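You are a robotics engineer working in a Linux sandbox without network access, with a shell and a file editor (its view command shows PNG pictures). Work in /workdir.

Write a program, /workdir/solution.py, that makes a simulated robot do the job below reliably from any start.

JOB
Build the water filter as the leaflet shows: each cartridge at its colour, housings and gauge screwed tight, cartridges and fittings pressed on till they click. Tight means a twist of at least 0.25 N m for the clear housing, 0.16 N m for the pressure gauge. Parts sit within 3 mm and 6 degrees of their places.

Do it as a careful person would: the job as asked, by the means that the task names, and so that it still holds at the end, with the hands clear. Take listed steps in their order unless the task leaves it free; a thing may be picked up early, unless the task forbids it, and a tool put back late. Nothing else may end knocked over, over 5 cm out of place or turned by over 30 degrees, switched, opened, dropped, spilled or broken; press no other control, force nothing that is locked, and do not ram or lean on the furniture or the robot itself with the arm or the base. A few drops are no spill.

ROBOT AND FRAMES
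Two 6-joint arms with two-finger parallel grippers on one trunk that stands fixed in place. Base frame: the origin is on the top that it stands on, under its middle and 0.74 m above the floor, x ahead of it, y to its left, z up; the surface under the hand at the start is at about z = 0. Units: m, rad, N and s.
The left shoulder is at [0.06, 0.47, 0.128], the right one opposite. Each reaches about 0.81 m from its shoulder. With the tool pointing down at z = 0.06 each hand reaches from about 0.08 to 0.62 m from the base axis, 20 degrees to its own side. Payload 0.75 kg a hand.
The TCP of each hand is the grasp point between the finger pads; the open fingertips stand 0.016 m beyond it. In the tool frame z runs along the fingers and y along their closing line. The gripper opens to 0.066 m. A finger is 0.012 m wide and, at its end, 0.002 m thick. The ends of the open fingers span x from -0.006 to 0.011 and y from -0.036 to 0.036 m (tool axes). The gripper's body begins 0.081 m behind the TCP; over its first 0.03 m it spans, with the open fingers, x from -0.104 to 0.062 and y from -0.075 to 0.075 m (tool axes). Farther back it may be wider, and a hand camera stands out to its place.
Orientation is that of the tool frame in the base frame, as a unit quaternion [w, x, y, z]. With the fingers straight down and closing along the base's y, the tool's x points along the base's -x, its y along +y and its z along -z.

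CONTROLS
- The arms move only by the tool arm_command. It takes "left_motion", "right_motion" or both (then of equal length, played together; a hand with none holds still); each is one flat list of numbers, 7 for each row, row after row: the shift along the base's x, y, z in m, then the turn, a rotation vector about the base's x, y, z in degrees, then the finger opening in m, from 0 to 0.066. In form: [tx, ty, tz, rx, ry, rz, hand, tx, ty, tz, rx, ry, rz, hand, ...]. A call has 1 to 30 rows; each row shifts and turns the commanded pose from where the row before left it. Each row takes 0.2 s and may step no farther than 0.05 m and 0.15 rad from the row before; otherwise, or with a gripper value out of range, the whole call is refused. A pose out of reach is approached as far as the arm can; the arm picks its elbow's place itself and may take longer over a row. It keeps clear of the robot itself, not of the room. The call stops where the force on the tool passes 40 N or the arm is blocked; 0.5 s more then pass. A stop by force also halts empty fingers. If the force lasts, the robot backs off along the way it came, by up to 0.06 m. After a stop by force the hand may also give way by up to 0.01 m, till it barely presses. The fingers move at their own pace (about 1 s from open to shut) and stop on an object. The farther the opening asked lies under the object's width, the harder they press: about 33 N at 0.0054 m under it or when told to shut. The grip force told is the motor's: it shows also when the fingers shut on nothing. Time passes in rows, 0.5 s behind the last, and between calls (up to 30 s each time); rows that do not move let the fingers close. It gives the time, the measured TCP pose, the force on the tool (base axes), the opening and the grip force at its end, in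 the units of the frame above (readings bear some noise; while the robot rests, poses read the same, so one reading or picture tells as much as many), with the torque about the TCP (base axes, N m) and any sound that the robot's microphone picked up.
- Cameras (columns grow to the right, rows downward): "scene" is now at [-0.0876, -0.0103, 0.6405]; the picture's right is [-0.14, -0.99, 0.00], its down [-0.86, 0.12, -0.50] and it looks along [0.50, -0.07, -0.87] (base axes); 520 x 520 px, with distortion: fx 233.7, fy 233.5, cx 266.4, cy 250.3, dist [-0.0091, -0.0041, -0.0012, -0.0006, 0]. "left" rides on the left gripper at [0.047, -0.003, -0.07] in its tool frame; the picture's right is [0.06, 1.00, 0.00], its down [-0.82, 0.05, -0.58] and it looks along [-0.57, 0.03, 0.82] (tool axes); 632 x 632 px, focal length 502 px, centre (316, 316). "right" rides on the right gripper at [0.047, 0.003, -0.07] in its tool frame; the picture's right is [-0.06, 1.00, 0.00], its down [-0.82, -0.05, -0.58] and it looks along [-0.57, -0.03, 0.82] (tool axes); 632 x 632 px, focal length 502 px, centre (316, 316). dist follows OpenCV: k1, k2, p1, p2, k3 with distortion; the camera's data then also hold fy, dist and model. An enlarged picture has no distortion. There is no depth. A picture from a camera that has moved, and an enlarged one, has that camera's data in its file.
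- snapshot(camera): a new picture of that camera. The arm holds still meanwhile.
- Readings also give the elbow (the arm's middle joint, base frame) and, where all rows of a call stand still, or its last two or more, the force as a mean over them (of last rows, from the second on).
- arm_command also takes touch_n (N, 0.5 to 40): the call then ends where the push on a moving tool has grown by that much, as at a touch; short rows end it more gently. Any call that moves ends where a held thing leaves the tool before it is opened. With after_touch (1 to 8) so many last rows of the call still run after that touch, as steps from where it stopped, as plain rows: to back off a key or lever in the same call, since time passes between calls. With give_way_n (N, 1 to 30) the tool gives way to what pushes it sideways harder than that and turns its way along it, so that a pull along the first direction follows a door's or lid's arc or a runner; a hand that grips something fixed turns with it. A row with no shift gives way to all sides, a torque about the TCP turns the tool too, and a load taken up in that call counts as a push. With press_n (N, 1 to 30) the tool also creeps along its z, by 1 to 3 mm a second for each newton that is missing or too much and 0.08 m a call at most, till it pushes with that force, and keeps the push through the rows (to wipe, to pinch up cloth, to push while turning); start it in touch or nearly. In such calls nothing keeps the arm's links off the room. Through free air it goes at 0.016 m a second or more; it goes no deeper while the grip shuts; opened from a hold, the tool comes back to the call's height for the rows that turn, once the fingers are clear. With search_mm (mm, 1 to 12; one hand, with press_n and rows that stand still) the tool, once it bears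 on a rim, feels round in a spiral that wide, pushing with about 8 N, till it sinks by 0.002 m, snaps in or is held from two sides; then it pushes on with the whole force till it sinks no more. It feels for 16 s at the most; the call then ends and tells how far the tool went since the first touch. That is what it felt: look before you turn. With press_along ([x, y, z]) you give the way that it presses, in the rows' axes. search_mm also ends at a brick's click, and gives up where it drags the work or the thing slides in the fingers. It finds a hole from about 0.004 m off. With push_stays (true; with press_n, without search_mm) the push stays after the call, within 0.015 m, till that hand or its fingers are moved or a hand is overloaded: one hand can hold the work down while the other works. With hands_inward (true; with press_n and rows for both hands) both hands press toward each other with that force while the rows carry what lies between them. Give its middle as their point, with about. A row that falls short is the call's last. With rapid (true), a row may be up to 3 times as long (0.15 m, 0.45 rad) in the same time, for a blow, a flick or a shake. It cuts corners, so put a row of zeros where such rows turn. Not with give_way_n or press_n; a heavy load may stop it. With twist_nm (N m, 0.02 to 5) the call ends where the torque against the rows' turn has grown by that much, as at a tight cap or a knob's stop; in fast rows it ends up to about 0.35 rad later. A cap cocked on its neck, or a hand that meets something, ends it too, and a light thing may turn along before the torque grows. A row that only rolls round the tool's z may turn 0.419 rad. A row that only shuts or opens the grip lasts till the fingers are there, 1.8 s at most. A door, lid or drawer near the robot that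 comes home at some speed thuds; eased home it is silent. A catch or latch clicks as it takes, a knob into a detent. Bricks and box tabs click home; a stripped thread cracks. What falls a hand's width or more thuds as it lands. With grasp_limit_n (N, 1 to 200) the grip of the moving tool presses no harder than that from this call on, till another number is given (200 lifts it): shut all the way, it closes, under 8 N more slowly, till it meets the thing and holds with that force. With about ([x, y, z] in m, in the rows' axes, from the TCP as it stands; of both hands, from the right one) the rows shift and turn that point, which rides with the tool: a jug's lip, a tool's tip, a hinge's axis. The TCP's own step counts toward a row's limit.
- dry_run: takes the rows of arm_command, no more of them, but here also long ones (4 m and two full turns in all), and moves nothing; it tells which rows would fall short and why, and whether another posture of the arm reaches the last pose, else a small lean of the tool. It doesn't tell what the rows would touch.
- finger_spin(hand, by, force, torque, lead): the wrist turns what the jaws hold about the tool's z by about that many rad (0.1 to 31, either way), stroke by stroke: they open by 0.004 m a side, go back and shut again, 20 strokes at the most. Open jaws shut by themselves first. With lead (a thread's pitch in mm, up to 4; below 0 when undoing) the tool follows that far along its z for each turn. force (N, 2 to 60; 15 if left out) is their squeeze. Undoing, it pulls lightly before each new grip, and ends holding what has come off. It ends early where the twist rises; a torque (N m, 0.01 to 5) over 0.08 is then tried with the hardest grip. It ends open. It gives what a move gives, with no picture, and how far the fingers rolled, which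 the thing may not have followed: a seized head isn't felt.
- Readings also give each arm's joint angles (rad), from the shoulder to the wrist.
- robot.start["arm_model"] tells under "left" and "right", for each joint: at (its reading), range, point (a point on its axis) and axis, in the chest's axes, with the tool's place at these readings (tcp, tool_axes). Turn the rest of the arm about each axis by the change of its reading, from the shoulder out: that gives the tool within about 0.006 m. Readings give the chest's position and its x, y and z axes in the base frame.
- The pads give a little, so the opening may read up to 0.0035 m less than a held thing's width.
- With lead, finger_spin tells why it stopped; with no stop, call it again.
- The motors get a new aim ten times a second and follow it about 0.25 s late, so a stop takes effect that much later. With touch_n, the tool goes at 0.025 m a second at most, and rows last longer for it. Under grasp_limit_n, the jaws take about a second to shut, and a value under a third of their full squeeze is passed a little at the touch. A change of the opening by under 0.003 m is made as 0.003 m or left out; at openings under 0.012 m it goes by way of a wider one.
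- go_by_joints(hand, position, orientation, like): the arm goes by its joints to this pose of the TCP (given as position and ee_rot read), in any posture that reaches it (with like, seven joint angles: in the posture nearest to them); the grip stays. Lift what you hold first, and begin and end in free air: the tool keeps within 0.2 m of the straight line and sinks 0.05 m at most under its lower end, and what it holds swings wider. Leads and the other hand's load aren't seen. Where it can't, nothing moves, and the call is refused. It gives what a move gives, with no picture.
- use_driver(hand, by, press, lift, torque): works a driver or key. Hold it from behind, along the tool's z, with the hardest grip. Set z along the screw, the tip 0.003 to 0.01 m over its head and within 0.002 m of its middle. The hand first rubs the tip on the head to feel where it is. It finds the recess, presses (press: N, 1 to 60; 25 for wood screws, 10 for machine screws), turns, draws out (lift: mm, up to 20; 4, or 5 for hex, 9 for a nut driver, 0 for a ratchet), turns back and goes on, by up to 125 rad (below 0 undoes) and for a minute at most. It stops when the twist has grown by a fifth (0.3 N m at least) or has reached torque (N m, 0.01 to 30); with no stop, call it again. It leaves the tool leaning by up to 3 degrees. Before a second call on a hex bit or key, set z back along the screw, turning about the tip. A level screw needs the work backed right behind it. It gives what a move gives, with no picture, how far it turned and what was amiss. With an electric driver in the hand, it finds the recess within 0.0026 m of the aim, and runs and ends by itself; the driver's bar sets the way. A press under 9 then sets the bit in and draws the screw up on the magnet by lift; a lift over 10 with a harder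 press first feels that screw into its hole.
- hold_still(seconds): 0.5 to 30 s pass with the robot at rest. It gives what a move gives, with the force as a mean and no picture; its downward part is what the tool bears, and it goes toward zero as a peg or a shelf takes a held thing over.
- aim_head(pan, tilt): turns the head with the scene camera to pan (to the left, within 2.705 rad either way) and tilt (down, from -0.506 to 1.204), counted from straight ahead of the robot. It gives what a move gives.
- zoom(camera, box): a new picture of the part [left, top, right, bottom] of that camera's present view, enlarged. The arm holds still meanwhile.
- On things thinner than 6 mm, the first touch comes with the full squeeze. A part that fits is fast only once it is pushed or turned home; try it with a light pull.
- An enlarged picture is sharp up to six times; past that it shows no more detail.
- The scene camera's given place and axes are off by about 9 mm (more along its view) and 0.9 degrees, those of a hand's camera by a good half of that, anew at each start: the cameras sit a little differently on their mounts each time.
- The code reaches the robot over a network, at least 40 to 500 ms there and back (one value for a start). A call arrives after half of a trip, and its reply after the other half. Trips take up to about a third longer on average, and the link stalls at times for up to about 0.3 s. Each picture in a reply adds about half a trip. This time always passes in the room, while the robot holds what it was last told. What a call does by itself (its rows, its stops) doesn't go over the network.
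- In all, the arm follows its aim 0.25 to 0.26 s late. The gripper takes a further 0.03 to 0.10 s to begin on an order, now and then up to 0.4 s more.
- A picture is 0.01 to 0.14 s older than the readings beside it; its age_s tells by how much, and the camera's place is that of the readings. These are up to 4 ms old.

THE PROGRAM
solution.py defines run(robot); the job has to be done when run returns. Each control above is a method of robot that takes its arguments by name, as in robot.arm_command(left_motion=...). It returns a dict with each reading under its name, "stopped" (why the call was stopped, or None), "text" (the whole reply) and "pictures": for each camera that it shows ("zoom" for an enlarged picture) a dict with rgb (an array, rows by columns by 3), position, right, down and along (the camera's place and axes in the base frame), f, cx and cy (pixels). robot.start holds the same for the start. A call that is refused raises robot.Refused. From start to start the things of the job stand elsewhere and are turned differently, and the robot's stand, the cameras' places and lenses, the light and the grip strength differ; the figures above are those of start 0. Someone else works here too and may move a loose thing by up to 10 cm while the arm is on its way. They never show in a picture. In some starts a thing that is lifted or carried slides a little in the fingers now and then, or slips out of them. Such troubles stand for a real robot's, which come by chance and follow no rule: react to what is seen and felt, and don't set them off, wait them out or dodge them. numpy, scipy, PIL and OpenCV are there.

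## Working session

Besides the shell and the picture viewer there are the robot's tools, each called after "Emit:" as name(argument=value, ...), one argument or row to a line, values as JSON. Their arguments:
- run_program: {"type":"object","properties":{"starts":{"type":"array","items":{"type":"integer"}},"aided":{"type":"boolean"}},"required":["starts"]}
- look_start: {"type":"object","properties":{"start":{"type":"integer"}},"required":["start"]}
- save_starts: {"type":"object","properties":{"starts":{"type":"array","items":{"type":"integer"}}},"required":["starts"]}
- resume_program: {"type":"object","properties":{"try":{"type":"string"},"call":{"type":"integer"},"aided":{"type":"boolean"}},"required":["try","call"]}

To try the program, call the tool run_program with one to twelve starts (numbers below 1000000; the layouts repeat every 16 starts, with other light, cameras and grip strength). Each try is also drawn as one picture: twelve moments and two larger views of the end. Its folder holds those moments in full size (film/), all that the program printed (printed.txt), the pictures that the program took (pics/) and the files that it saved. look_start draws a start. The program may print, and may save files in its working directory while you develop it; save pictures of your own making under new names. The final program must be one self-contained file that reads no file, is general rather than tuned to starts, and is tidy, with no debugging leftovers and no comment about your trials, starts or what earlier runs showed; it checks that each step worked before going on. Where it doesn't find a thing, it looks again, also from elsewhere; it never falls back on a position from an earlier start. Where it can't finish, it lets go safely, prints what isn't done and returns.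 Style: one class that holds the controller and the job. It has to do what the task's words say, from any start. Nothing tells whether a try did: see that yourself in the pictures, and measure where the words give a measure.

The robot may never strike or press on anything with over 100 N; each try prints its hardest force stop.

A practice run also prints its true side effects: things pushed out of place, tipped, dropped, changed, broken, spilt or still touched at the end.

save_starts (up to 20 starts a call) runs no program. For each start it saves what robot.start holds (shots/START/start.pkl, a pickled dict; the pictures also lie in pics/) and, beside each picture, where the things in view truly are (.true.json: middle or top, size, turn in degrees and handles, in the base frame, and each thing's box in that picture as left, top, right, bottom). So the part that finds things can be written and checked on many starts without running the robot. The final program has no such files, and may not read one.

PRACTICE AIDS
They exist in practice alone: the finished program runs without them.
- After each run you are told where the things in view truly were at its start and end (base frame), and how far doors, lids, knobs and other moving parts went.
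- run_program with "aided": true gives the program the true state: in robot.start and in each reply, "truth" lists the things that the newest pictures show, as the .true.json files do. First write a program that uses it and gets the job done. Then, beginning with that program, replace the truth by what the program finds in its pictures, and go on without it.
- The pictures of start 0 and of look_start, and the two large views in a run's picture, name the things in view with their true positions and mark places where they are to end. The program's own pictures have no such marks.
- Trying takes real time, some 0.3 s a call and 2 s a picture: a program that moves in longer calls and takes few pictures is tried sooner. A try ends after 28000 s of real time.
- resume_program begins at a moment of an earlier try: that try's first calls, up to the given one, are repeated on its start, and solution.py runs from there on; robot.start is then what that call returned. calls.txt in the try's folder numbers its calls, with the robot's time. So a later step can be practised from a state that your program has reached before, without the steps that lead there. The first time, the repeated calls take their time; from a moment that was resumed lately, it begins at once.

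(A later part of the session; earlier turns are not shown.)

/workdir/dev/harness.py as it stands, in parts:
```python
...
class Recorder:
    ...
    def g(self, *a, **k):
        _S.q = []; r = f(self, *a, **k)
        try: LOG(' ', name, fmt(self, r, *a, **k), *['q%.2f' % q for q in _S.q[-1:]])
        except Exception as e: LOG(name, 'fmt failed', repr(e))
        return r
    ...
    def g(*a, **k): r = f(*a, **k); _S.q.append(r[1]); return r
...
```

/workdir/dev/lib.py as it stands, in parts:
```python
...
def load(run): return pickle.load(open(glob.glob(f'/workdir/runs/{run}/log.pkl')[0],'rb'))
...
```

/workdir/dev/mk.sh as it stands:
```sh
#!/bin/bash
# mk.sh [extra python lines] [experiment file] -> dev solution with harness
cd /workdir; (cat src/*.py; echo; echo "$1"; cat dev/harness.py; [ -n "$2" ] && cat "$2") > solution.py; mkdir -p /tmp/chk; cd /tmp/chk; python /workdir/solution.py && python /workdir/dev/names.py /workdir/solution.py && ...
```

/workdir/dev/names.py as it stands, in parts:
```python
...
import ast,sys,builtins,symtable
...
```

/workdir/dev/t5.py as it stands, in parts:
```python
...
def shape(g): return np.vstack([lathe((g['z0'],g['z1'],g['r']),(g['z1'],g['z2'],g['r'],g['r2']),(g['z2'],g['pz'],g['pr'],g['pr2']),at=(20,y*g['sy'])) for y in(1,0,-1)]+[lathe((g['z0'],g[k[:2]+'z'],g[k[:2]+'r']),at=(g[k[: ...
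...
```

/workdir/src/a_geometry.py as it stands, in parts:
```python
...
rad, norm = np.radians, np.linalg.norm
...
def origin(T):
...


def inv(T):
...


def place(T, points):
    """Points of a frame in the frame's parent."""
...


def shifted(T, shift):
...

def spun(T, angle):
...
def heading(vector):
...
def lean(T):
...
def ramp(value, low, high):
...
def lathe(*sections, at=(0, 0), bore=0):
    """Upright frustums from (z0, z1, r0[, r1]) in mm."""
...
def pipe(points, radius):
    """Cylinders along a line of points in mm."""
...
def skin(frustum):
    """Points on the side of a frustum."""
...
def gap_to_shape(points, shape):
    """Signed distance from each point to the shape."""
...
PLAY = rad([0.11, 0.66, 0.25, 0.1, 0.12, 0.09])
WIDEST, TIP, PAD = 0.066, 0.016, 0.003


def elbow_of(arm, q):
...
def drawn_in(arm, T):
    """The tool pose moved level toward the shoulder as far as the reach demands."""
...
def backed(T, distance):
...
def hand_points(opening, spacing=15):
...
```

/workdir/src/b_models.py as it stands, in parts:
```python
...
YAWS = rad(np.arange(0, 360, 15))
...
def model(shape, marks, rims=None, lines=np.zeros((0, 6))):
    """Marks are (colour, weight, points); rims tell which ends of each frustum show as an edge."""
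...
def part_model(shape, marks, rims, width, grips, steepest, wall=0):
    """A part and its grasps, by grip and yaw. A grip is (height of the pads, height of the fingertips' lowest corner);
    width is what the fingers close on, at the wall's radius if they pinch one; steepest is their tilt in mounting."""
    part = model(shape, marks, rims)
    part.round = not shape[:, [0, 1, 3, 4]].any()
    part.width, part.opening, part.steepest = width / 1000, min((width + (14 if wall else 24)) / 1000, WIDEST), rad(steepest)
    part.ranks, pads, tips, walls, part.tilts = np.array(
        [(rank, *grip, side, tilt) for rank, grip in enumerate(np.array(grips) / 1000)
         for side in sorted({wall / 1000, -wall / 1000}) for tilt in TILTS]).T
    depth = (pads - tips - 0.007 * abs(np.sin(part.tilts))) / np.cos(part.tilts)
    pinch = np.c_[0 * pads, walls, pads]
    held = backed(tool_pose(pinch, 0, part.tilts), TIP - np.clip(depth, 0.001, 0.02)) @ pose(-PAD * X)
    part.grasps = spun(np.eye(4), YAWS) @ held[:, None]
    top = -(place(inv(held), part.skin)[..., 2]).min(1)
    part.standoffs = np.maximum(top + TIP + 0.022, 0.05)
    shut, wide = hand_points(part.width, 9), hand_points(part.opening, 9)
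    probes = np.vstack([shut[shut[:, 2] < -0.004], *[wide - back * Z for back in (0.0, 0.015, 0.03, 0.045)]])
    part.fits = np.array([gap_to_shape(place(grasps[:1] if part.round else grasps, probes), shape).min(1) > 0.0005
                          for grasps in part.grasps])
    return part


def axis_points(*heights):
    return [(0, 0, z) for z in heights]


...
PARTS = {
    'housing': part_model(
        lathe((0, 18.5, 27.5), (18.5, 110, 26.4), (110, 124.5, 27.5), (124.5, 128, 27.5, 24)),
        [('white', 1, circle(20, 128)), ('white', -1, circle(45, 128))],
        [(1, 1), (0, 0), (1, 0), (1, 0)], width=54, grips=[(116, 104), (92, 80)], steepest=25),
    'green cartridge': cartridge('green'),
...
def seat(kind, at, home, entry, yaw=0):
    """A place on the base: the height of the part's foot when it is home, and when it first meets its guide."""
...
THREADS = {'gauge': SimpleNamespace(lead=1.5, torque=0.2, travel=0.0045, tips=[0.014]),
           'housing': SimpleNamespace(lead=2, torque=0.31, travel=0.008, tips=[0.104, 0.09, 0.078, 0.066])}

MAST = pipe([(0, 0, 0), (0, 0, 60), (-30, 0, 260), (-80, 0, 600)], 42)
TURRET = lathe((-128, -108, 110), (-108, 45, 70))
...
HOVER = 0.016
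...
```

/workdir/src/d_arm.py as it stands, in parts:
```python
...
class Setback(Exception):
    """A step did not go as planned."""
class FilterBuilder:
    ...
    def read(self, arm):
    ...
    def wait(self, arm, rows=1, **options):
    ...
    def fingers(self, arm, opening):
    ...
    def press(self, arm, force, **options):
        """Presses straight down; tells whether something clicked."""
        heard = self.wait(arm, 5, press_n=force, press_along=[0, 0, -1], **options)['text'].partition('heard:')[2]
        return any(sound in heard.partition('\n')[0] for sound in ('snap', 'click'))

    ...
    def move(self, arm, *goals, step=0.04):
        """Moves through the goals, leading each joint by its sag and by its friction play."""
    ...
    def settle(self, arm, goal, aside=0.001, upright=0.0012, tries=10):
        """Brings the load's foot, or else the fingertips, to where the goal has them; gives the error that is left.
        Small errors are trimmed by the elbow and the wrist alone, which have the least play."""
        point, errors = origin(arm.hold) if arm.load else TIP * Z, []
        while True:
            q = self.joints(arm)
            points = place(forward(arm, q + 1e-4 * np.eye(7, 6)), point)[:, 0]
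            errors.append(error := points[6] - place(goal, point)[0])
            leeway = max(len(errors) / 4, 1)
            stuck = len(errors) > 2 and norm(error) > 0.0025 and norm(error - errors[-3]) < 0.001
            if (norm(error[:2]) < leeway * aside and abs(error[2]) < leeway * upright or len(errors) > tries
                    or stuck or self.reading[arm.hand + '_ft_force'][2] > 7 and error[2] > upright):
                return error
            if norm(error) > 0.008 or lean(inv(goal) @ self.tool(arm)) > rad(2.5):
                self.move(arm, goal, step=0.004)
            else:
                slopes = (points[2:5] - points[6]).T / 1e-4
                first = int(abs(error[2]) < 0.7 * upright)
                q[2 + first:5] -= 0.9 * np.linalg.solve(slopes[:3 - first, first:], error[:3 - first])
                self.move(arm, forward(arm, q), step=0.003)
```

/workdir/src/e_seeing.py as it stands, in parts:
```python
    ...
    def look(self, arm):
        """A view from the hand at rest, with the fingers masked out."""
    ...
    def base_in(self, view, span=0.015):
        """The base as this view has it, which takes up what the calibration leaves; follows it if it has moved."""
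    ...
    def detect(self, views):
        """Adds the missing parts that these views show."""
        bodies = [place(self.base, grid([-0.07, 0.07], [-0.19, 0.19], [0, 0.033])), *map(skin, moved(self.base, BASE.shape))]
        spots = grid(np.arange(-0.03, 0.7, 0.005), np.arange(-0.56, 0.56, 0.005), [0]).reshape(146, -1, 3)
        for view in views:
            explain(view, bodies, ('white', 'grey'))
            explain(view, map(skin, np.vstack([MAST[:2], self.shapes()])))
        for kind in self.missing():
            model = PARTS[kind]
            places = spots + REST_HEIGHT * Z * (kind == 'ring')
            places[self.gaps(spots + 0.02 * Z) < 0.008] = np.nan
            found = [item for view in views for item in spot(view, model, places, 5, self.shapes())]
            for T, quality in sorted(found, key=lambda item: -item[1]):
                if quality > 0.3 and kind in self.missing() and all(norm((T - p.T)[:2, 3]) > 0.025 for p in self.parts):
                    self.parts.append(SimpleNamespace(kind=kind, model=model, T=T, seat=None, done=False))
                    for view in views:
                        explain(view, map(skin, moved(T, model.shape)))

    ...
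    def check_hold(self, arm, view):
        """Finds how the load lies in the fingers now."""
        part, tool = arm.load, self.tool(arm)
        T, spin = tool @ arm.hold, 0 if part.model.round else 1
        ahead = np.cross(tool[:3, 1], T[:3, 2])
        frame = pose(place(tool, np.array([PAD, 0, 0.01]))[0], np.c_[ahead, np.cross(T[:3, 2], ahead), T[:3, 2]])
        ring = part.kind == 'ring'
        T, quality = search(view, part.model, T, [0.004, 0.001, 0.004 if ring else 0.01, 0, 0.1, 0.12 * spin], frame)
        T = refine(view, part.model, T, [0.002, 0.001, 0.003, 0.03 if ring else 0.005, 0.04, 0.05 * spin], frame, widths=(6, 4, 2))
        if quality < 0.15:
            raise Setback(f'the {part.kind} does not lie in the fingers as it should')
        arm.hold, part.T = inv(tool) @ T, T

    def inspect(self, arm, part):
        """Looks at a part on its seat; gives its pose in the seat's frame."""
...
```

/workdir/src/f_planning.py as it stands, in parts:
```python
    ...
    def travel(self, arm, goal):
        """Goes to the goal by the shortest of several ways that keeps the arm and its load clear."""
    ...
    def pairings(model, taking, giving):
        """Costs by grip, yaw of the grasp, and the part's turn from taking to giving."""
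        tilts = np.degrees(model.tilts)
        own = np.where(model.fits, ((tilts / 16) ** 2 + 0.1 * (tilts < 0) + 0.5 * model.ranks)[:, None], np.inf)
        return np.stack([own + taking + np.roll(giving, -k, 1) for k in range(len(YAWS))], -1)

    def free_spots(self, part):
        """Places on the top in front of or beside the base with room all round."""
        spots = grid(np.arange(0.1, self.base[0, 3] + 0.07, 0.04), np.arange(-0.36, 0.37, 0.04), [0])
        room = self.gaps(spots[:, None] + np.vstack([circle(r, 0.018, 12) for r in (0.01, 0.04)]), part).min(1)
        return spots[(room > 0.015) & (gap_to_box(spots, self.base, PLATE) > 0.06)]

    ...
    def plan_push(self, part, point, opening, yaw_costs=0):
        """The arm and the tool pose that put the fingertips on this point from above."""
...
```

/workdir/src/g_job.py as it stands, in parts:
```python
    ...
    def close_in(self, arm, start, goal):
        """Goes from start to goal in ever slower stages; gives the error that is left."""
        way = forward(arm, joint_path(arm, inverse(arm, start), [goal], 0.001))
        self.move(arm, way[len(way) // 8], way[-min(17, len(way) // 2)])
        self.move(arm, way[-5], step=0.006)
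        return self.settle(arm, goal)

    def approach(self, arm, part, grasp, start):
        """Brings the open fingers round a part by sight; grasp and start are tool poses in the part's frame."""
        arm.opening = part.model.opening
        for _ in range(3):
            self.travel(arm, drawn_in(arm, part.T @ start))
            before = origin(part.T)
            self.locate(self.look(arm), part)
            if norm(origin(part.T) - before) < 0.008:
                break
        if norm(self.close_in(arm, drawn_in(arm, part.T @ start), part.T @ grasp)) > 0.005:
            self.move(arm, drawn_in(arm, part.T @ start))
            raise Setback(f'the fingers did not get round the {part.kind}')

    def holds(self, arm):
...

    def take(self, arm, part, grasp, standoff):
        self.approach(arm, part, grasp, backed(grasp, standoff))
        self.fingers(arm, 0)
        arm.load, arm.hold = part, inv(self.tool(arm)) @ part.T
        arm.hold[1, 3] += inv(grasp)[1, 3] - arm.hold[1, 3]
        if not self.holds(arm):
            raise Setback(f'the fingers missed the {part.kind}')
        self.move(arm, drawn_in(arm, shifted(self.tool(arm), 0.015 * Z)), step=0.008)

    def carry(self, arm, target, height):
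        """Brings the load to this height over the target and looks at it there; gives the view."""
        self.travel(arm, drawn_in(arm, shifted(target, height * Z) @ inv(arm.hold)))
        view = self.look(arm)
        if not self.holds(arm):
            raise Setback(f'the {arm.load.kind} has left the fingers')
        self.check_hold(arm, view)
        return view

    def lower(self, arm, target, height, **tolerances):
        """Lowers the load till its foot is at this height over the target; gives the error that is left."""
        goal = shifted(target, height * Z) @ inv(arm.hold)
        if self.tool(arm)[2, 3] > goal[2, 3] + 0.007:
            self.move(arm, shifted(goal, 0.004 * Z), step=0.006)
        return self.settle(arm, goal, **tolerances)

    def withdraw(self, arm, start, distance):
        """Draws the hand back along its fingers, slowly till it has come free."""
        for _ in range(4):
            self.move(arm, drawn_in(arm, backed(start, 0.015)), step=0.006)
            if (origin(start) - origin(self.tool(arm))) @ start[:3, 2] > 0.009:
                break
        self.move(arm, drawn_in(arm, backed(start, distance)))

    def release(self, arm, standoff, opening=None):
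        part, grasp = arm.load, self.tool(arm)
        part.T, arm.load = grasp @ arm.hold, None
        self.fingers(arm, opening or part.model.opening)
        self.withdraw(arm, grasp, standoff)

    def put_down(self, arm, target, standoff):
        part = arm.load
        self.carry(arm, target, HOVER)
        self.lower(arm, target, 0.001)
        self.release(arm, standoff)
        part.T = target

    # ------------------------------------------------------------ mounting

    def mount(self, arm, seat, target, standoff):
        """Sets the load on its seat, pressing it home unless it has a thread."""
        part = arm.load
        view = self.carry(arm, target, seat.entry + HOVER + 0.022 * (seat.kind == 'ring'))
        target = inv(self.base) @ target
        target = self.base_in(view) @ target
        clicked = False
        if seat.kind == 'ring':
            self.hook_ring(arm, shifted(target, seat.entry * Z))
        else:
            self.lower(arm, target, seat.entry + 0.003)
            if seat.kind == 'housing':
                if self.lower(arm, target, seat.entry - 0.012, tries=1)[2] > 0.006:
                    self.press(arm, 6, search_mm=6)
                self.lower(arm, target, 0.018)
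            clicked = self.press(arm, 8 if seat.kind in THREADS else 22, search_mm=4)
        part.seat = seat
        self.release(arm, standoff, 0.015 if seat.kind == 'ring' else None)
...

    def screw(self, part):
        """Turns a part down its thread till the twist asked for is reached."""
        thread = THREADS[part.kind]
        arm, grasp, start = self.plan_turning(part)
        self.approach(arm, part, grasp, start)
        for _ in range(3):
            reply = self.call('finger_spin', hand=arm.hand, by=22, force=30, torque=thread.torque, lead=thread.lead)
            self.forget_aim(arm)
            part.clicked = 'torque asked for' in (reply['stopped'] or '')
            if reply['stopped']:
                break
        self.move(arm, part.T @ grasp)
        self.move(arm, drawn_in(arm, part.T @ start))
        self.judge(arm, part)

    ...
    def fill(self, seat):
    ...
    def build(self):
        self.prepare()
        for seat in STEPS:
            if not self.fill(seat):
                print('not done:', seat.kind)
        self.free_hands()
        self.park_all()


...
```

Emit:
run_program(
  starts=[1],
)

```text
start 1: the program ran to its end; ended at 66 s after 253 calls; force stops 0; side effects: none; picture: runs/030_start1/film.png
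truly, at the start (base frame, m): red seal ring middle [0.475, 0.054, 0.015], turned -75.0 degrees; red seal ring middle [0.494, -0.015, 0.015], turned -75.0 degrees; red seal ring middle [0.513, -0.085, 0.015], turned -75.0 degrees; white cartridge middle [0.212, 0.302, 0.044], turned 68.0 degrees; clear housing middle [0.225, -0.388, 0.064], turned -47.0 degrees; black cartridge middle [0.164, 0.109, 0.044], turned -165.0 degrees; clear housing middle [0.237, -0.268, 0.064], turned -133.0 degrees; green cartridge middle [0.385, 0.249, 0.044], turned 101.0 degrees; clear housing middle [0.454, -0.22, 0.064], turned 11.0 degrees; inlet elbow middle [0.085, 0.193, 0.018], turned 46.0 degrees; blue knob middle [0.126, -0.218, 0.014], turned 171.0 degrees; swan neck spout middle [0.452, -0.369, 0.07], turned 27.0 degrees; yellow month wheel middle [0.325, 0.267, 0.007], turned 88.0 degrees; pressure gauge middle [0.367, 0.37, 0.017], turned 90.0 degrees; scrap tray middle [0.405, -0.64, 0.011], turned -90.0 degrees; valve cartridge middle [0.305, -0.67, 0.03], turned -90.0 degrees
truly, at the end (base frame, m): red seal ring middle [0.475, 0.054, 0.015], turned -75.0 degrees; red seal ring middle [0.494, -0.015, 0.015], turned -75.0 degrees; red seal ring middle [0.513, -0.085, 0.015], turned -75.0 degrees; white cartridge middle [0.212, 0.302, 0.044], turned 68.0 degrees; clear housing middle [0.225, -0.388, 0.064], turned -47.0 degrees; black cartridge middle [0.164, 0.109, 0.044], turned -165.0 degrees; clear housing middle [0.237, -0.268, 0.064], turned -133.0 degrees; green cartridge middle [0.385, 0.249, 0.044], turned 101.0 degrees; clear housing middle [0.454, -0.22, 0.064], turned 11.0 degrees; inlet elbow middle [0.085, 0.193, 0.018], turned 46.0 degrees; blue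 knob middle [0.126, -0.218, 0.014], turned 171.0 degrees; swan neck spout middle [0.452, -0.369, 0.07], turned 27.0 degrees; yellow month wheel middle [0.325, 0.267, 0.007], turned 88.0 degrees; pressure gauge middle [0.367, 0.37, 0.017], turned 90.0 degrees; filter base middle [0.315, 0.0, 0.035], turned -90.0 degrees; ring rest middle [0.494, -0.015, 0.006], turned -75.0 degrees
cpu 1
```

```bash
cd /workdir/dev && python - <<'E'
from lib import *
R=pickle.load(open('../runs/030_start1/R.pkl','rb'))
import collections
C=collections.Counter(re.sub(r'-?[\d.]+','#',t) for G,t in R)
for t,n in C.most_common(6): print(n,t[:420],'\n')
E
```

```text
209 every row is in reach 

27 right hand would fall short: row # (row #: the arm would meet the robot's body; short by # m and # rad; no clear posture reaches the last pose from here; it does with the tool turned by [#, #, #] rad about the base axes) 

13 right hand would fall short: row # (row #: the arm would meet the robot's body; short by # m and # rad; no clear posture reaches the last pose from here) 

1 right hand would fall short: row # (row #: joint # at its end (# is at the shoulder); short by # m and # rad; no clear posture reaches the last pose from here) 
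```

```bash
cd /workdir/dev && python - <<'E'
from lib import *
R=[r for r in pickle.load(open('../runs/030_start1/R.pkl','rb')) if 'joint' not in r[1]]
G=np.array([g for g,t in R]);bad=np.array(['body' in t for g,t in R]);short=np.array([float((re.findall(r'short by ([\d.]+) m',t)+[0])[0]) for g,t in R])
P=place(G,hand_points(.05));d=gap_to_shape(P,MAST);g=d.min(1);k=d.argmin(1)
o=np.argsort(g)
for i in o:
    if (bad[i] and g[i]>.0) or (not bad[i] and g[i]<.025): print('B' if bad[i] else '.','%.0f'%(1e3*g[i]),'s%.0f'%(1e3*short[i]),(1e3*P[i,k[i]]).round().astype(int),(1e3*hand_points(.05)[k[i]]).round().astype(int),(1e3*origin(G[i])).round().astype(int))
print(bad[g<0].mean(),(g<0).sum())
E
```

```text
. -35 s0 [-34  -6 295] [-85 -30 -95] [ 48 -44 200]
. -31 s0 [ -5   0 172] [-110  -30  -95] [79 -2 50]
. -31 s0 [-36 -11 304] [-110  -30 -140] [112 -12 200]
. -30 s0 [-16 -12 166] [-22 -76 -75] [ 41 -77 100]
. -28 s0 [-11  10 202] [  25  -25 -130] [ 69 -27 100]
. -27 s0 [-12  15 145] [-85  30 -95] [77 -1 50]
. -26 s0 [-17 -16 172] [-110  -30  -95] [ 13 -95  50]
. -24 s0 [ -6 -11 195] [-110  -30  -95] [ 95 -64 100]
. -24 s0 [-30 -11 236] [-110  -30  -95] [  0 -61 100]
. -23 s0 [ -9  17 168] [ -60   30 -140] [91 33 50]
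. -22 s0 [-16   4 300] [ -22   76 -100] [ 22 -66 200]
. -21 s0 [  0 -12 176] [ 22  76 -75] [ 52 -70 100]
. -20 s0 [  4  12 150] [ 62 -12 -70] [ 46 -56 100]
. -20 s0 [  0 -20 127] [ -22  -76 -100] [ 92 -62  50]
. -18 s0 [-42 -16 276] [-22  76 -75] [  2 -80 200]
. -18 s0 [  8  -3 170] [ 62 -12 -70] [ -5 -65 100]
. -16 s0 [-26 -24 156] [-110   30  -95] [-28 -83  20]
. -14 s0 [ 10  13 156] [-110  -30  -95] [ 62 -16  20]
. -13 s0 [-14 -29 175] [-22  76 -75] [ -31 -106  100]
. -13 s0 [ -7  -5 276] [ 22  76 -75] [ 31 -73 200]
. -13 s0 [ 17  -5 145] [-110  -30  -95] [116 -60  50]
. -12 s0 [ 14 -22 104] [ 62  12 -70] [ 20 -63  20]
. -12 s0 [-44 -30 340] [ -85  -30 -140] [ 24 -90 200]
. -12 s0 [-15 -29 110] [ -22   76 -100] [  15 -114   20]
. -11 s0 [ 10  22 145] [-110   30  -95] [ 86 -63  50]
. -10 s0 [  7  23 170] [ 62 -12 -70] [ 70  25 100]
. -9 s0 [ 15   4 178] [ 22  76 -75] [ 73 -45 100]
. -8 s0 [ 20 -18 125] [-22  76 -75] [ 88 -58  50]
. -7 s0 [ 7 33 81] [-110   30  -95] [136  -6  20]
. -7 s0 [-14  35 195] [-110   30  -95] [ 99  18 100]
. -6 s0 [ 22 -14 134] [ 21  48 -30] [ 30 -62 100]
. -5 s0 [ 22  15 145] [-85  30 -95] [ 71 -60  50]
. -5 s0 [ 17 -12 184] [ 62  12 -70] [ 59 -14 100]
. -5 s0 [ -4 -26 272] [  0  76 -75] [ 70 -52 200]
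. -5 s0 [ 21 -15 154] [-110   30 -140] [  95 -142   50]
. -4 s0 [-32 -37 336] [-110    0  -95] [-11 -83 200]
. -2 s0 [36 -1 86] [-22 -76 -75] [107  50  20]
. -1 s0 [  2 -10 315] [-85  30 -95] [ 33 -65 200]
. -1 s0 [  0  22 295] [-85  30 -95] [ 59 -47 200]
. -0 s0 [ 21 -19 172] [-110   30  -95] [ 97 -56  50]
. -0 s0 [ 14 -24 195] [-110   30  -95] [123 -59 100]
. -0 s0 [ -6 -40 175] [-22  76 -75] [ -17 -119  100]
. -0 s0 [ -3 -31 270] [ 62  12 -70] [ 59 -41 200]
. 1 s0 [ 28 -16 145] [ 26  53 -45] [ 38 -74 100]
. 1 s0 [ 10 -13 270] [ 62 -12 -70] [ 46 -65 200]
B 2 s9 [ 39 -19  70] [ 26 -53 -45] [83 12 20]
. 5 s0 [ 23   0 220] [-16  41 -14] [ 56  26 200]
. 5 s0 [ 15   3 275] [ 22 -76 -75] [ 94  -1 200]
. 7 s0 [ 39   5 125] [  0  76 -75] [115  11  50]
. 7 s0 [-48 -44 240] [-110  -30 -140] [  38 -119  100]
. 7 s0 [-15 -49 152] [-26  53 -45] [ 20 -89 100]
. 7 s0 [ 31   8 184] [ 62 -12 -70] [ 71  19 100]
. 7 s0 [  9 -48  90] [ 62 -12 -70] [  43 -101   20]
. 9 s0 [ 42   9 115] [-85  30 -95] [ 77 -74  20]
. 10 s0 [ 25 -39 128] [ 22 -76 -75] [ 78 -94  50]
. 12 s0 [-38 -54 295] [-110   30  -95] [   9 -157  200]
. 12 s0 [ 29  22 195] [-110   30  -95] [104 -64 100]
. 13 s0 [ 28   5 245] [-26 -53 -45] [ 80 -23 200]
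. 13 s0 [ 27 -38 145] [-110   30  -95] [127 -94  50]
. 14 s0 [ 55 -11  51] [-110   30  -95] [  61 -156   20]
. 14 s0 [-18 -56 184] [ 62  12 -70] [  3 -93 100]
. 15 s0 [ 45  -2 145] [-110   30  -95] [  68 -114   50]
. 15 s0 [ 18 -45 178] [ 22  76 -75] [  16 -121  100]
. 16 s0 [  5 -53 175] [-22 -76 -75] [  -4 -132  100]
. 16 s0 [-22 -57 150] [ -22   76 -100] [  39 -109   50]
. 17 s0 [ 20 -26 278] [ 22  76 -75] [  37 -100  200]
. 17 s0 [  0 -55 195] [-110  -30  -95] [114 -45 100]
. 17 s0 [  0 -38 368] [  35    0 -210] [  54 -157  200]
. 17 s0 [ 45  19 142] [-110  -30  -95] [128   5  20]
. 17 s0 [ 32 -44 115] [-110  -30  -95] [128  17  20]
. 18 s0 [ 43   4 176] [-22 -76 -75] [ 77 -66 100]
. 19 s0 [  1 -57 191] [10 28 16] [-10 -87 200]
. 19 s0 [-17 -61 150] [ 26 -53 -45] [  17 -103  100]
. 19 s0 [ 23 -28 274] [ 62 -12 -95] [ 76 -96 200]
. 19 s0 [ 37 -30 175] [-22  76 -75] [101 -76 100]
. 19 s0 [ 37 -41 120] [-110  -30 -140] [198   1  50]
. 20 s0 [-20 -60  72] [-26  53 -45] [   3 -107   20]
. 20 s0 [ -4 -56 275] [  0 -76 -75] [  38 -119  200]
. 21 s0 [-46 -63 372] [  25   25 -210] [  39 -155  200]
. 21 s0 [ 16 -38 295] [-110  -30  -95] [128 -17 200]
. 21 s0 [ 24 -26 284] [ 62  12 -70] [ 54 -56 200]
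. 21 s0 [ 34 -50  95] [ 22 -76 -75] [111 -34  20]
. 22 s0 [ 30  20 275] [ 22  76 -75] [105  -5 200]
. 22 s0 [  0 -56 277] [ -22  -76 -100] [  81 -117  200]
. 22 s0 [-26 -64 172] [-110    0  -95] [ -20 -143   50]
. 23 s0 [ 35 -47 125] [ 22  76 -75] [  27 -126   50]
. 23 s0 [-35 -62 166] [  0 -76 -75] [ -33 -146  100]
. 24 s0 [-26 -62  97] [ -22  -76 -100] [  23 -151   20]
. 25 s0 [ 49 -15 174] [ 62  12 -95] [130  14 100]
0.47560975609756095 82
```

```bash
cd /workdir && cat runs/*/trace.txt | grep -o "heard[^|]*" | sed -E 's/[0-9.]+/#/g' | sort | uniq -c | sort -rn | head; cat runs/018*/trace.txt | grep -E "went|fing" | cut -c1-200 | head -14; python - <<'E'
p='/workdir/src/g_job.py';s=open(p).read()
old=s[s.index("    def withdraw(self"):s.index("    def screw(self")]
new='''    def withdraw(self, arm, start, distance):
        """Lifts the load, or draws the empty hand back along its fingers, slowly till it has come free."""
        way = Z if arm.load else -start[:3, 2]
        for _ in range(4):
            self.move(arm, drawn_in(arm, shifted(start, 0.015 * way)), step=0.006)
            if (origin(self.tool(arm)) - origin(start)) @ way > 0.009:
                break
        if distance:
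            self.move(arm, drawn_in(arm, shifted(start, distance * way)))

    def release(self, arm, standoff):
        part, grasp = arm.load, self.tool(arm)
        part.T, arm.load = grasp @ arm.hold, None
        self.fingers(arm, part.model.opening)
        self.withdraw(arm, grasp, standoff)

    def put_down(self, arm, target, standoff):
        part = arm.load
        self.carry(arm, target, HOVER)
        self.lower(arm, target, 0.001, aside=0.004)
        self.release(arm, standoff)
        part.T = shifted(target, (part.T - target)[:3, 3] * [1, 1, 0])

    # ------------------------------------------------------------ mounting

    def mount(self, arm, seat, target, standoff):
        """Sets the load on its seat and lets go of it."""
        part, on_base = arm.load, inv(self.base) @ target
        for _ in range(3):
            view = self.carry(arm, self.base @ on_base, seat.entry + HOVER + 0.022 * (seat.kind == 'ring'))
            if self.insert(arm, seat, self.base_in(view) @ on_base):
                part.seat = seat
                self.release(arm, standoff)
                self.judge(arm, part)
                return
            self.withdraw(arm, self.tool(arm), 0)
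        raise Setback(f'the {seat.kind} does not go onto its seat')

    def insert(self, arm, seat, target):
        """Lowers the load onto its guide and presses it home unless it has a thread; tells whether it went on."""
        self.lower(arm, target, seat.entry + 0.003, aside=0.0008)
        self.check_grip(arm)
        if seat.kind == 'ring':
            self.lower(arm, target, seat.entry - 0.001, tries=1)
            return True
        if seat.kind == 'housing':
            if self.lower(arm, target, seat.entry - 0.012, aside=0.003, upright=0.004, tries=2)[2] > 0.006:
                self.press(arm, 6, search_mm=6)
            self.lower(arm, target, 0.018, upright=0.002)
        arm.load.fast = self.press(arm, 8 if seat.kind in THREADS else 22, search_mm=4)
        if not arm.load.fast:
            self.check_hold(arm, self.look(arm))
        return arm.load.fast or (inv(target) @ arm.load.T)[2, 3] < min(seat.entry, 0.014) - 0.0025

    def judge(self, arm, part):
        """Looks at a part on its seat and notes whether it is finished."""
        T = self.inspect(arm, part)
        if part.kind == 'ring':
            part.done = T[2, 3] < 0.002 and lean(T) < rad(4)
        else:
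            part.done = part.fast and T[2, 3] < 0.004
        if part.done:
            part.T = spun(self.base @ part.seat.T, heading(T[:3, 0]))

    def stroke_ring(self, part):
        """Strokes a ring that hangs askew on its socket outward and down by its high side."""
        axis, opening = part.T[:3, 2], 0.048
        arm, goal = self.plan_push(part, origin(self.base @ part.seat.T) + 0.007 * Z, opening,
                                   12 * np.cos(YAWS - heading(axis)) ** 2)
        out = goal[:3, 1] * -np.sign(goal[:3, 1] @ axis)
        touch = origin(part.T) + 0.0245 * (out - out @ axis * axis) + 0.006 * axis
        first = shifted(goal, touch + 0.003 * Z - place(goal, FINGERTIPS)[0] - (opening / 2 + 0.001) * out)
        self.reach_down(arm, first, opening)
        rim = shifted(goal, min(0.018, first[2, 3] - goal[2, 3] - 0.007) * Z + 0.001 * out)
        self.move(arm, shifted(first, -0.004 * Z), rim, step=0.003)
        self.settle(arm, goal, aside=0.002, upright=0.002, tries=3)
        self.withdraw(arm, goal, 0.06)
        self.judge(arm, part)

    def push_home(self, part):
        """Pushes a part down its seat with the fingertips."""
        arm, goal = self.plan_push(part, origin(part.T) + (part.model.skin[:, 2].max() + 0.002) * Z, 0.004)
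        self.reach_down(arm, goal, 0.004)
        part.fast |= self.press(arm, 24)
        self.withdraw(arm, goal, 0.05)
        self.fingers(arm, part.model.opening)
        self.judge(arm, part)

    def reach_down(self, arm, goal, opening):
        start, arm.opening = drawn_in(arm, backed(goal, 0.04)), opening
        self.travel(arm, start)
        self.close_in(arm, start, goal)

'''
s=s.replace(old,new)
s=s.replace("part.clicked = 'torque","part.fast = 'torque")
s=s.replace('''    def take(self''','''    def check_grip(self, arm):
        if not self.holds(arm):
            raise Setback(f'the {arm.load.kind} is not in the fingers')

    def take(self''')
s=s.replace('''        if not self.holds(arm):
            raise Setback(f'the fingers missed the {part.kind}')
        self.move(arm, drawn_in(arm, shifted(self.tool(arm), 0.015 * Z)), step=0.008)
''','''        self.check_grip(arm)
        self.withdraw(arm, self.tool(arm), 0)
''')
old=s[s.index("        self.travel(arm, drawn_in(arm, shifted(target, height * Z) @ inv(arm.hold)))"):s.index("    def lower(self")]
new='''        for _ in range(3):
            self.travel(arm, drawn_in(arm, shifted(target, height * Z) @ inv(arm.hold)))
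            view, expected = self.look(arm), place(self.tool(arm) @ arm.hold, arm.load.model.skin)
            self.check_hold(arm, view)
            if norm(place(arm.load.T, arm.load.model.skin) - expected, axis=1).max() < 0.007:
                break
        return view

'''
s=s.replace(old,new)
s=s.replace("        return self.settle(arm, goal)\n","        return self.settle(arm, goal, aside=0.0015)\n")
s=s.replace("for _ in range(4):\n            if self.filled","for _ in range(8):\n            if self.filled")
s=s.replace("                self.lower(arm, target, 0.001)\n                self.release(arm, 0.06)","                self.lower(arm, target, 0.001, aside=0.004)\n                self.release(arm, 0.06)")
s=s.replace('''            if not self.fill(seat):
                print('not done:', seat.kind)
''','''            if not self.fill(seat):
                print('not done:', seat.kind)
                break
''')
open(p,'w').write(s)

p='/workdir/src/e_seeing.py';s=open(p).read()
s=s.replace("seat=None, done=False))","seat=None, fast=False, done=False))")
s=s.replace('''        part, tool = arm.load, self.tool(arm)
''','''        self.check_grip(arm)
        part, tool = arm.load, self.tool(arm)
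''')
s=s.replace("0, 0.1, 0.12 * spin], frame)","0, 0.1, 0.6 * spin], frame)")
open(p,'w').write(s)

p='/workdir/src/d_arm.py';s=open(p).read()
s=s.replace('''        return any(sound in heard''','''        self.wait(arm, 5, press_n=1, press_along=[0, 0, -1])
        return any(sound in heard''')
s=s.replace("if arm.load else TIP * Z, []","if arm.load else FINGERTIPS, []")
open(p,'w').write(s)
p='/workdir/src/a_geometry.py';s=open(p).read()
s=s.replace("WIDEST, TIP, PAD = 0.066, 0.016, 0.003\n","WIDEST, TIP, PAD = 0.066, 0.016, 0.003\nFINGERTIPS = np.array([PAD, 0, TIP])\n");open(p,'w').write(s)
p='/workdir/src/b_models.py';s=open(p).read()
s=s.replace("MAST = pipe([(0, 0, 0), (0, 0, 60), (-30, 0, 260), (-80, 0, 600)], 42)","MAST = np.vstack([lathe((0, 75, 52)), pipe([(0, 0, 60), (-30, 0, 260), (-80, 0, 600)], 42)])")
s=s.replace("shape).min(1) > 0.0005\n","shape).min(1) > 0.0005\n")
open(p,'w').write(s)
p='/workdir/src/f_planning.py';s=open(p).read()
s=s.replace("np.arange(0.1, self.base[0, 3] + 0.07, 0.04)","np.arange(0.14, self.base[0, 3] + 0.07, 0.04)");open(p,'w').write(s)
E
cd /workdir/dev && python - <<'E'
from lib import *
for k in('elbow','spout'):
    m=PARTS[k];print(k);print('\n'.join(''.join('#' if f else '.' for f in r)+' %d'%np.degrees(t) for r,t in list(zip(m.fits,m.tilts))[:5]))
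E
```

```text
      8 heard: snap
95     arm_ the left went: [-0.002, 0.0019, -0.0066]|row 5 (left hand): it sank and bears again, or is held from two sides; the commanded pose is no
108     fing fingers rolled: 18.326
109     fing fingers rolled: 0.14|stopped: the twist at the wrist rose to the torque asked for
138     arm_ the right went: [0.0008, 0.0013, -0.0054]|heard: snap|row 5 (right hand): it sank and bears again, or is held from two sides; the commanded pose is n
167     arm_ the right went: [-0.0011, -0.0012, -0.0071]|heard: snap|row 5 (right hand): it sank and bears again, or is held from two sides; the commanded pose is n
192     arm_ the left went: [-0.0003, -0.0002, -0.0129]|heard: snap|row 5 (left hand): it sank and bears again, or is held from two sides; the commanded pose is no
485 SETBACK the spout does not lie in the fingers as it should
512 SETBACK the spout does not lie in the fingers as it should
78     arm_ the left went: [-0.0002, 0.0002, -0.0006]
92     fing fingers rolled: 15.184
93     fing fingers rolled: 2.897|stopped: the twist at the wrist rose to the torque asked for
118     arm_ the right went: [0.0001, 0.0001, -0.0053]|row 5 (right hand): it sank and bears again, or is held from two sides; the commanded pose is n
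159     arm_ the left went: [-0.0004, 0.0005, -0.0012]|heard: snap|row 5 (left hand): it sank and bears again, or is held from two sides; the commanded pose is no
555     arm_ the right went: [0.0, -0.0002, -0.0003]
elbow
##.........###.........# 0
####.......###.......### 8
#........#######........ -8
####.......###.......### 16
##.......#######.......# -16
spout
#...........#........... 0
##..........#..........# 8
#..........###.......... -8
#...........#........... 16
#..........###.......... -16
```

```bash
cd /workdir && python - <<'E'
p='/workdir/src/b_models.py';s=open(p).read()
old=s[s.index("    part.fits = np.array("):s.index("def axis_points")]
new='''    probes = place(part.grasps[:, :1] if part.round else part.grasps, probes)
    brushing = 0 if part.round else 3 * ramp(gap_to_shape(probes, shape[shape[:, 3] > 0]).min(-1), 0.005, 0)
    tilts = np.degrees(part.tilts)[:, None]
    part.costs = np.where(gap_to_shape(probes, shape).min(-1) > 0.0005,
                          (tilts / 16) ** 2 + 0.1 * (tilts < 0) + 0.5 * ranks[:, None] + brushing, np.inf)
    return part


'''
s=s.replace(old,new).replace("part.ranks, pads","ranks, pads");open(p,'w').write(s)
p='/workdir/src/f_planning.py';s=open(p).read()
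old=s[s.index("        tilts = np.degrees(model.tilts)\n"):s.index("        return np.stack([own")]
s=s.replace(old,"").replace("np.stack([own + taking","np.stack([model.costs + taking");open(p,'w').write(s)
E
cd dev; python - <<'E'
from lib import *
for k in('elbow','spout'): print(PARTS[k].costs[:3,[0,1,2,11,12,13]].round(1))
E
cd ..; dev/mk.sh
cat > dev/ts.sh <<'E'
#!/bin/bash
# compact trace: ts.sh run [from] [to]
awk -v a=${2:-0} -v b=${3:-99999} '$1>=a && $1<=b' runs/$1/trace.txt | sed -E 's/^[0-9]+ +(settle|base_in|locate|check_hold|inspect|arm_|fing|survey|plan)/\1/; s/\|row 5[^|]*//; s/the (left|right) went: /went/; s/check_hold/hold/; s/settle /s/; s/base_in /B/; s/locate /loc /; s/survey missing \[\].*//; s/lean/L/; s/arm_ //; s/fing fingers //; s/stopped: the twist at the wrist rose to the torque asked for/TIGHT/; s/heard: //; s/ cpu[0-9]+//; s/ err/ /; s/ seat$//' | tr '\n' ' ' | sed -E 's/([0-9]+ == )/\n\1/g; s/  +/ /g'; echo
E
chmod +x dev/ts.sh
```

```text
[[0.  1.8 inf 1.  0.  1. ]
 [0.2 0.4 2.1 2.  0.2 2. ]
 [0.4 inf inf 0.4 0.4 0.4]]
[[1.1 inf inf inf 0.9 inf]
 [1.9 2.7 inf inf 1.9 inf]
 [1.5 inf inf 2.7 1.6 2.7]]
1439 /workdir/solution.py
```

Emit:
run_program(
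  starts=[0,3,5],
  aided=true,
)

```text
start 0: the program ran to its end; ended at 906 s after 420 calls; force stops 0; side effects: none; picture: runs/031_start0/film.png
truly, at the start (base frame, m): red seal ring middle [0.487, 0.001, 0.015], turned -79.0 degrees; red seal ring middle [0.501, -0.07, 0.015], turned -79.0 degrees; red seal ring middle [0.514, -0.141, 0.015], turned -79.0 degrees; white cartridge middle [0.298, 0.215, 0.044], turned 166.0 degrees; clear housing middle [0.238, -0.279, 0.064], turned -127.0 degrees; black cartridge middle [0.246, 0.097, 0.044], turned -93.0 degrees; clear housing middle [0.384, -0.32, 0.064], turned -69.0 degrees; green cartridge middle [0.456, 0.182, 0.044], turned 101.0 degrees; clear housing middle [0.516, -0.246, 0.064], turned 97.0 degrees; inlet elbow middle [0.174, 0.29, 0.018], turned 120.0 degrees; blue knob middle [0.492, -0.335, 0.014], turned -11.0 degrees; swan neck spout middle [0.294, -0.445, 0.07], turned 174.0 degrees; yellow month wheel middle [0.174, 0.22, 0.007], turned -121.0 degrees; pressure gauge middle [0.354, 0.334, 0.017], turned -21.0 degrees; filter base middle [0.365, -0.05, 0.035], turned -90.0 degrees; ring rest middle [0.501, -0.07, 0.006], turned -79.0 degrees
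truly, at the end (base frame, m): red seal ring middle [0.487, 0.001, 0.015], turned -79.0 degrees; red seal ring middle [0.501, -0.07, 0.015], turned -79.0 degrees; red seal ring middle [0.514, -0.141, 0.015], turned -79.0 degrees; white cartridge middle [0.298, 0.215, 0.044], turned 166.0 degrees; clear housing middle [0.238, -0.279, 0.064], turned -127.0 degrees; black cartridge middle [0.246, 0.097, 0.044], turned -93.0 degrees; clear housing middle [0.384, -0.32, 0.064], turned -69.0 degrees; green cartridge middle [0.456, 0.182, 0.044], turned 101.0 degrees; clear housing middle [0.516, -0.246, 0.064], turned 97.0 degrees; inlet elbow middle [0.194, -0.001, 0.018], turned 105.0 degrees; blue knob middle [0.327, -0.202, 0.047], turned 94.0 degrees; swan neck spout middle [0.294, -0.445, 0.07], turned 174.0 degrees; yellow month wheel middle [0.319, -0.05, 0.04], turned -104.0 degrees; pressure gauge middle [0.327, 0.102, 0.05], turned -36.0 degrees; foot gasket middle [0.265, -0.61, 0.014], turned -90.0 degrees; slip ring middle [0.265, -0.68, 0.016], turned -90.0 degrees
elbow: the base is not where it was
elbow: the base is not where it was
elbow: the base is not where it was
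elbow: the base is not where it was
elbow: the base is not where it was
elbow: the base is not where it was
elbow: the base is not where it was
elbow: the base is not where it was
not done: elbow
cpu 74

start 3: the program ran to its end; ended at 775 s after 384 calls; force stops 0; side effects: none; picture: runs/031_start3/film.png
truly, at the start (base frame, m): red seal ring middle [0.481, 0.057, 0.015], turned -75.0 degrees; red seal ring middle [0.5, -0.013, 0.015], turned -75.0 degrees; red seal ring middle [0.519, -0.082, 0.015], turned -75.0 degrees; white cartridge middle [0.353, 0.248, 0.044], turned -25.0 degrees; clear housing middle [0.223, -0.364, 0.064], turned 161.0 degrees; black cartridge middle [0.19, 0.16, 0.044], turned -118.0 degrees; clear housing middle [0.256, -0.252, 0.064], turned -148.0 degrees; green cartridge middle [0.435, 0.226, 0.044], turned -99.0 degrees; clear housing middle [0.501, -0.202, 0.064], turned -30.0 degrees; inlet elbow middle [0.247, 0.423, 0.018], turned 104.0 degrees; blue knob middle [0.118, 0.036, 0.014], turned 105.0 degrees; swan neck spout middle [0.112, -0.166, 0.07], turned 138.0 degrees; yellow month wheel middle [0.177, 0.234, 0.007], turned 157.0 degrees; pressure gauge middle [0.283, 0.326, 0.017], turned 55.0 degrees; foot flange middle [0.305, -0.58, 0.006], turned -90.0 degrees; scrap tray middle [0.405, -0.64, 0.011], turned -90.0 degrees
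truly, at the end (base frame, m): red seal ring middle [0.481, 0.057, 0.015], turned -75.0 degrees; red seal ring middle [0.5, -0.013, 0.015], turned -75.0 degrees; red seal ring middle [0.519, -0.082, 0.015], turned -75.0 degrees; white cartridge middle [0.353, 0.248, 0.044], turned -25.0 degrees; clear housing middle [0.223, -0.364, 0.064], turned 161.0 degrees; black cartridge middle [0.19, 0.16, 0.044], turned -118.0 degrees; clear housing middle [0.256, -0.252, 0.064], turned -148.0 degrees; green cartridge middle [0.435, 0.226, 0.044], turned -99.0 degrees; clear housing middle [0.501, -0.202, 0.064], turned -30.0 degrees; inlet elbow middle [0.262, 0.353, 0.018], turned 149.0 degrees; blue knob middle [0.277, -0.152, 0.047], turned 136.0 degrees; swan neck spout middle [0.112, -0.166, 0.07], turned 138.0 degrees; yellow month wheel middle [0.269, 0.0, 0.04], turned -169.0 degrees; pressure gauge middle [0.276, 0.152, 0.05], turned 0.0 degrees; foot gasket middle [0.215, -0.56, 0.014], turned -90.0 degrees; slip ring middle [0.215, -0.63, 0.016], turned -90.0 degrees
gauge: the gauge is not where it was
elbow: the base is not where it was
elbow: the base is not where it was
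elbow: the base is not where it was
elbow: the base is not where it was
elbow: the base is not where it was
elbow: the base is not where it was
elbow: the base is not where it was
elbow: the base is not where it was
not done: elbow
cpu 63

start 5: the program ran to its end; ended at 1222 s after 653 calls; force stops 0; side effects: none; picture: runs/031_start5/film.png
truly, at the start (base frame, m): red seal ring middle [0.491, -0.039, 0.015], turned -97.0 degrees; red seal ring middle [0.482, -0.11, 0.015], turned -97.0 degrees; red seal ring middle [0.474, -0.182, 0.015], turned -97.0 degrees; white cartridge middle [0.282, 0.247, 0.044], turned -64.0 degrees; clear housing middle [0.168, -0.224, 0.064], turned 137.0 degrees; black cartridge middle [0.148, 0.065, 0.044], turned 117.0 degrees; clear housing middle [0.145, -0.328, 0.064], turned -67.0 degrees; green cartridge middle [0.388, 0.203, 0.044], turned -13.0 degrees; clear housing middle [0.296, -0.302, 0.064], turned 119.0 degrees; inlet elbow middle [0.285, 0.336, 0.018], turned 44.0 degrees; blue knob middle [0.348, -0.445, 0.014], turned 109.0 degrees; swan neck spout middle [0.55, -0.307, 0.07], turned -6.0 degrees; yellow month wheel middle [0.165, 0.281, 0.007], turned -91.0 degrees; pressure gauge middle [0.425, 0.392, 0.017], turned -137.0 degrees; filter base middle [0.315, -0.05, 0.035], turned -90.0 degrees; ring rest middle [0.482, -0.11, 0.006], turned -97.0 degrees
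truly, at the end (base frame, m): red seal ring middle [0.335, -0.132, 0.036], turned -79.0 degrees; red seal ring middle [0.335, -0.05, 0.036], turned -69.0 degrees; red seal ring middle [0.336, 0.032, 0.036], turned -21.0 degrees; white cartridge middle [0.335, 0.032, 0.097], turned -84.0 degrees; clear housing middle [0.168, -0.224, 0.064], turned 137.0 degrees; black cartridge middle [0.335, -0.05, 0.097], turned 101.0 degrees; clear housing middle [0.145, -0.328, 0.064], turned -67.0 degrees; green cartridge middle [0.388, 0.203, 0.044], turned -13.0 degrees; clear housing middle [0.296, -0.302, 0.064], turned 119.0 degrees; inlet elbow middle [0.35, 0.116, 0.051], turned -92.0 degrees; blue knob middle [0.277, -0.202, 0.047], turned 174.0 degrees; swan neck spout middle [0.55, -0.307, 0.07], turned -6.0 degrees; yellow month wheel middle [0.269, -0.05, 0.04], turned -62.0 degrees; pressure gauge middle [0.277, 0.102, 0.05], turned 175.0 degrees; foot gasket middle [0.215, -0.61, 0.014], turned -90.0 degrees; foot flange middle [0.305, -0.63, 0.006], turned -90.0 degrees
elbow: the elbow is not where it was
elbow: the base is not where it was
elbow: the base is not where it was
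elbow: the base is not where it was
elbow: the base is not where it was
elbow: the base is not where it was
ring: the base is not where it was
not done: black cartridge
cpu 79
```

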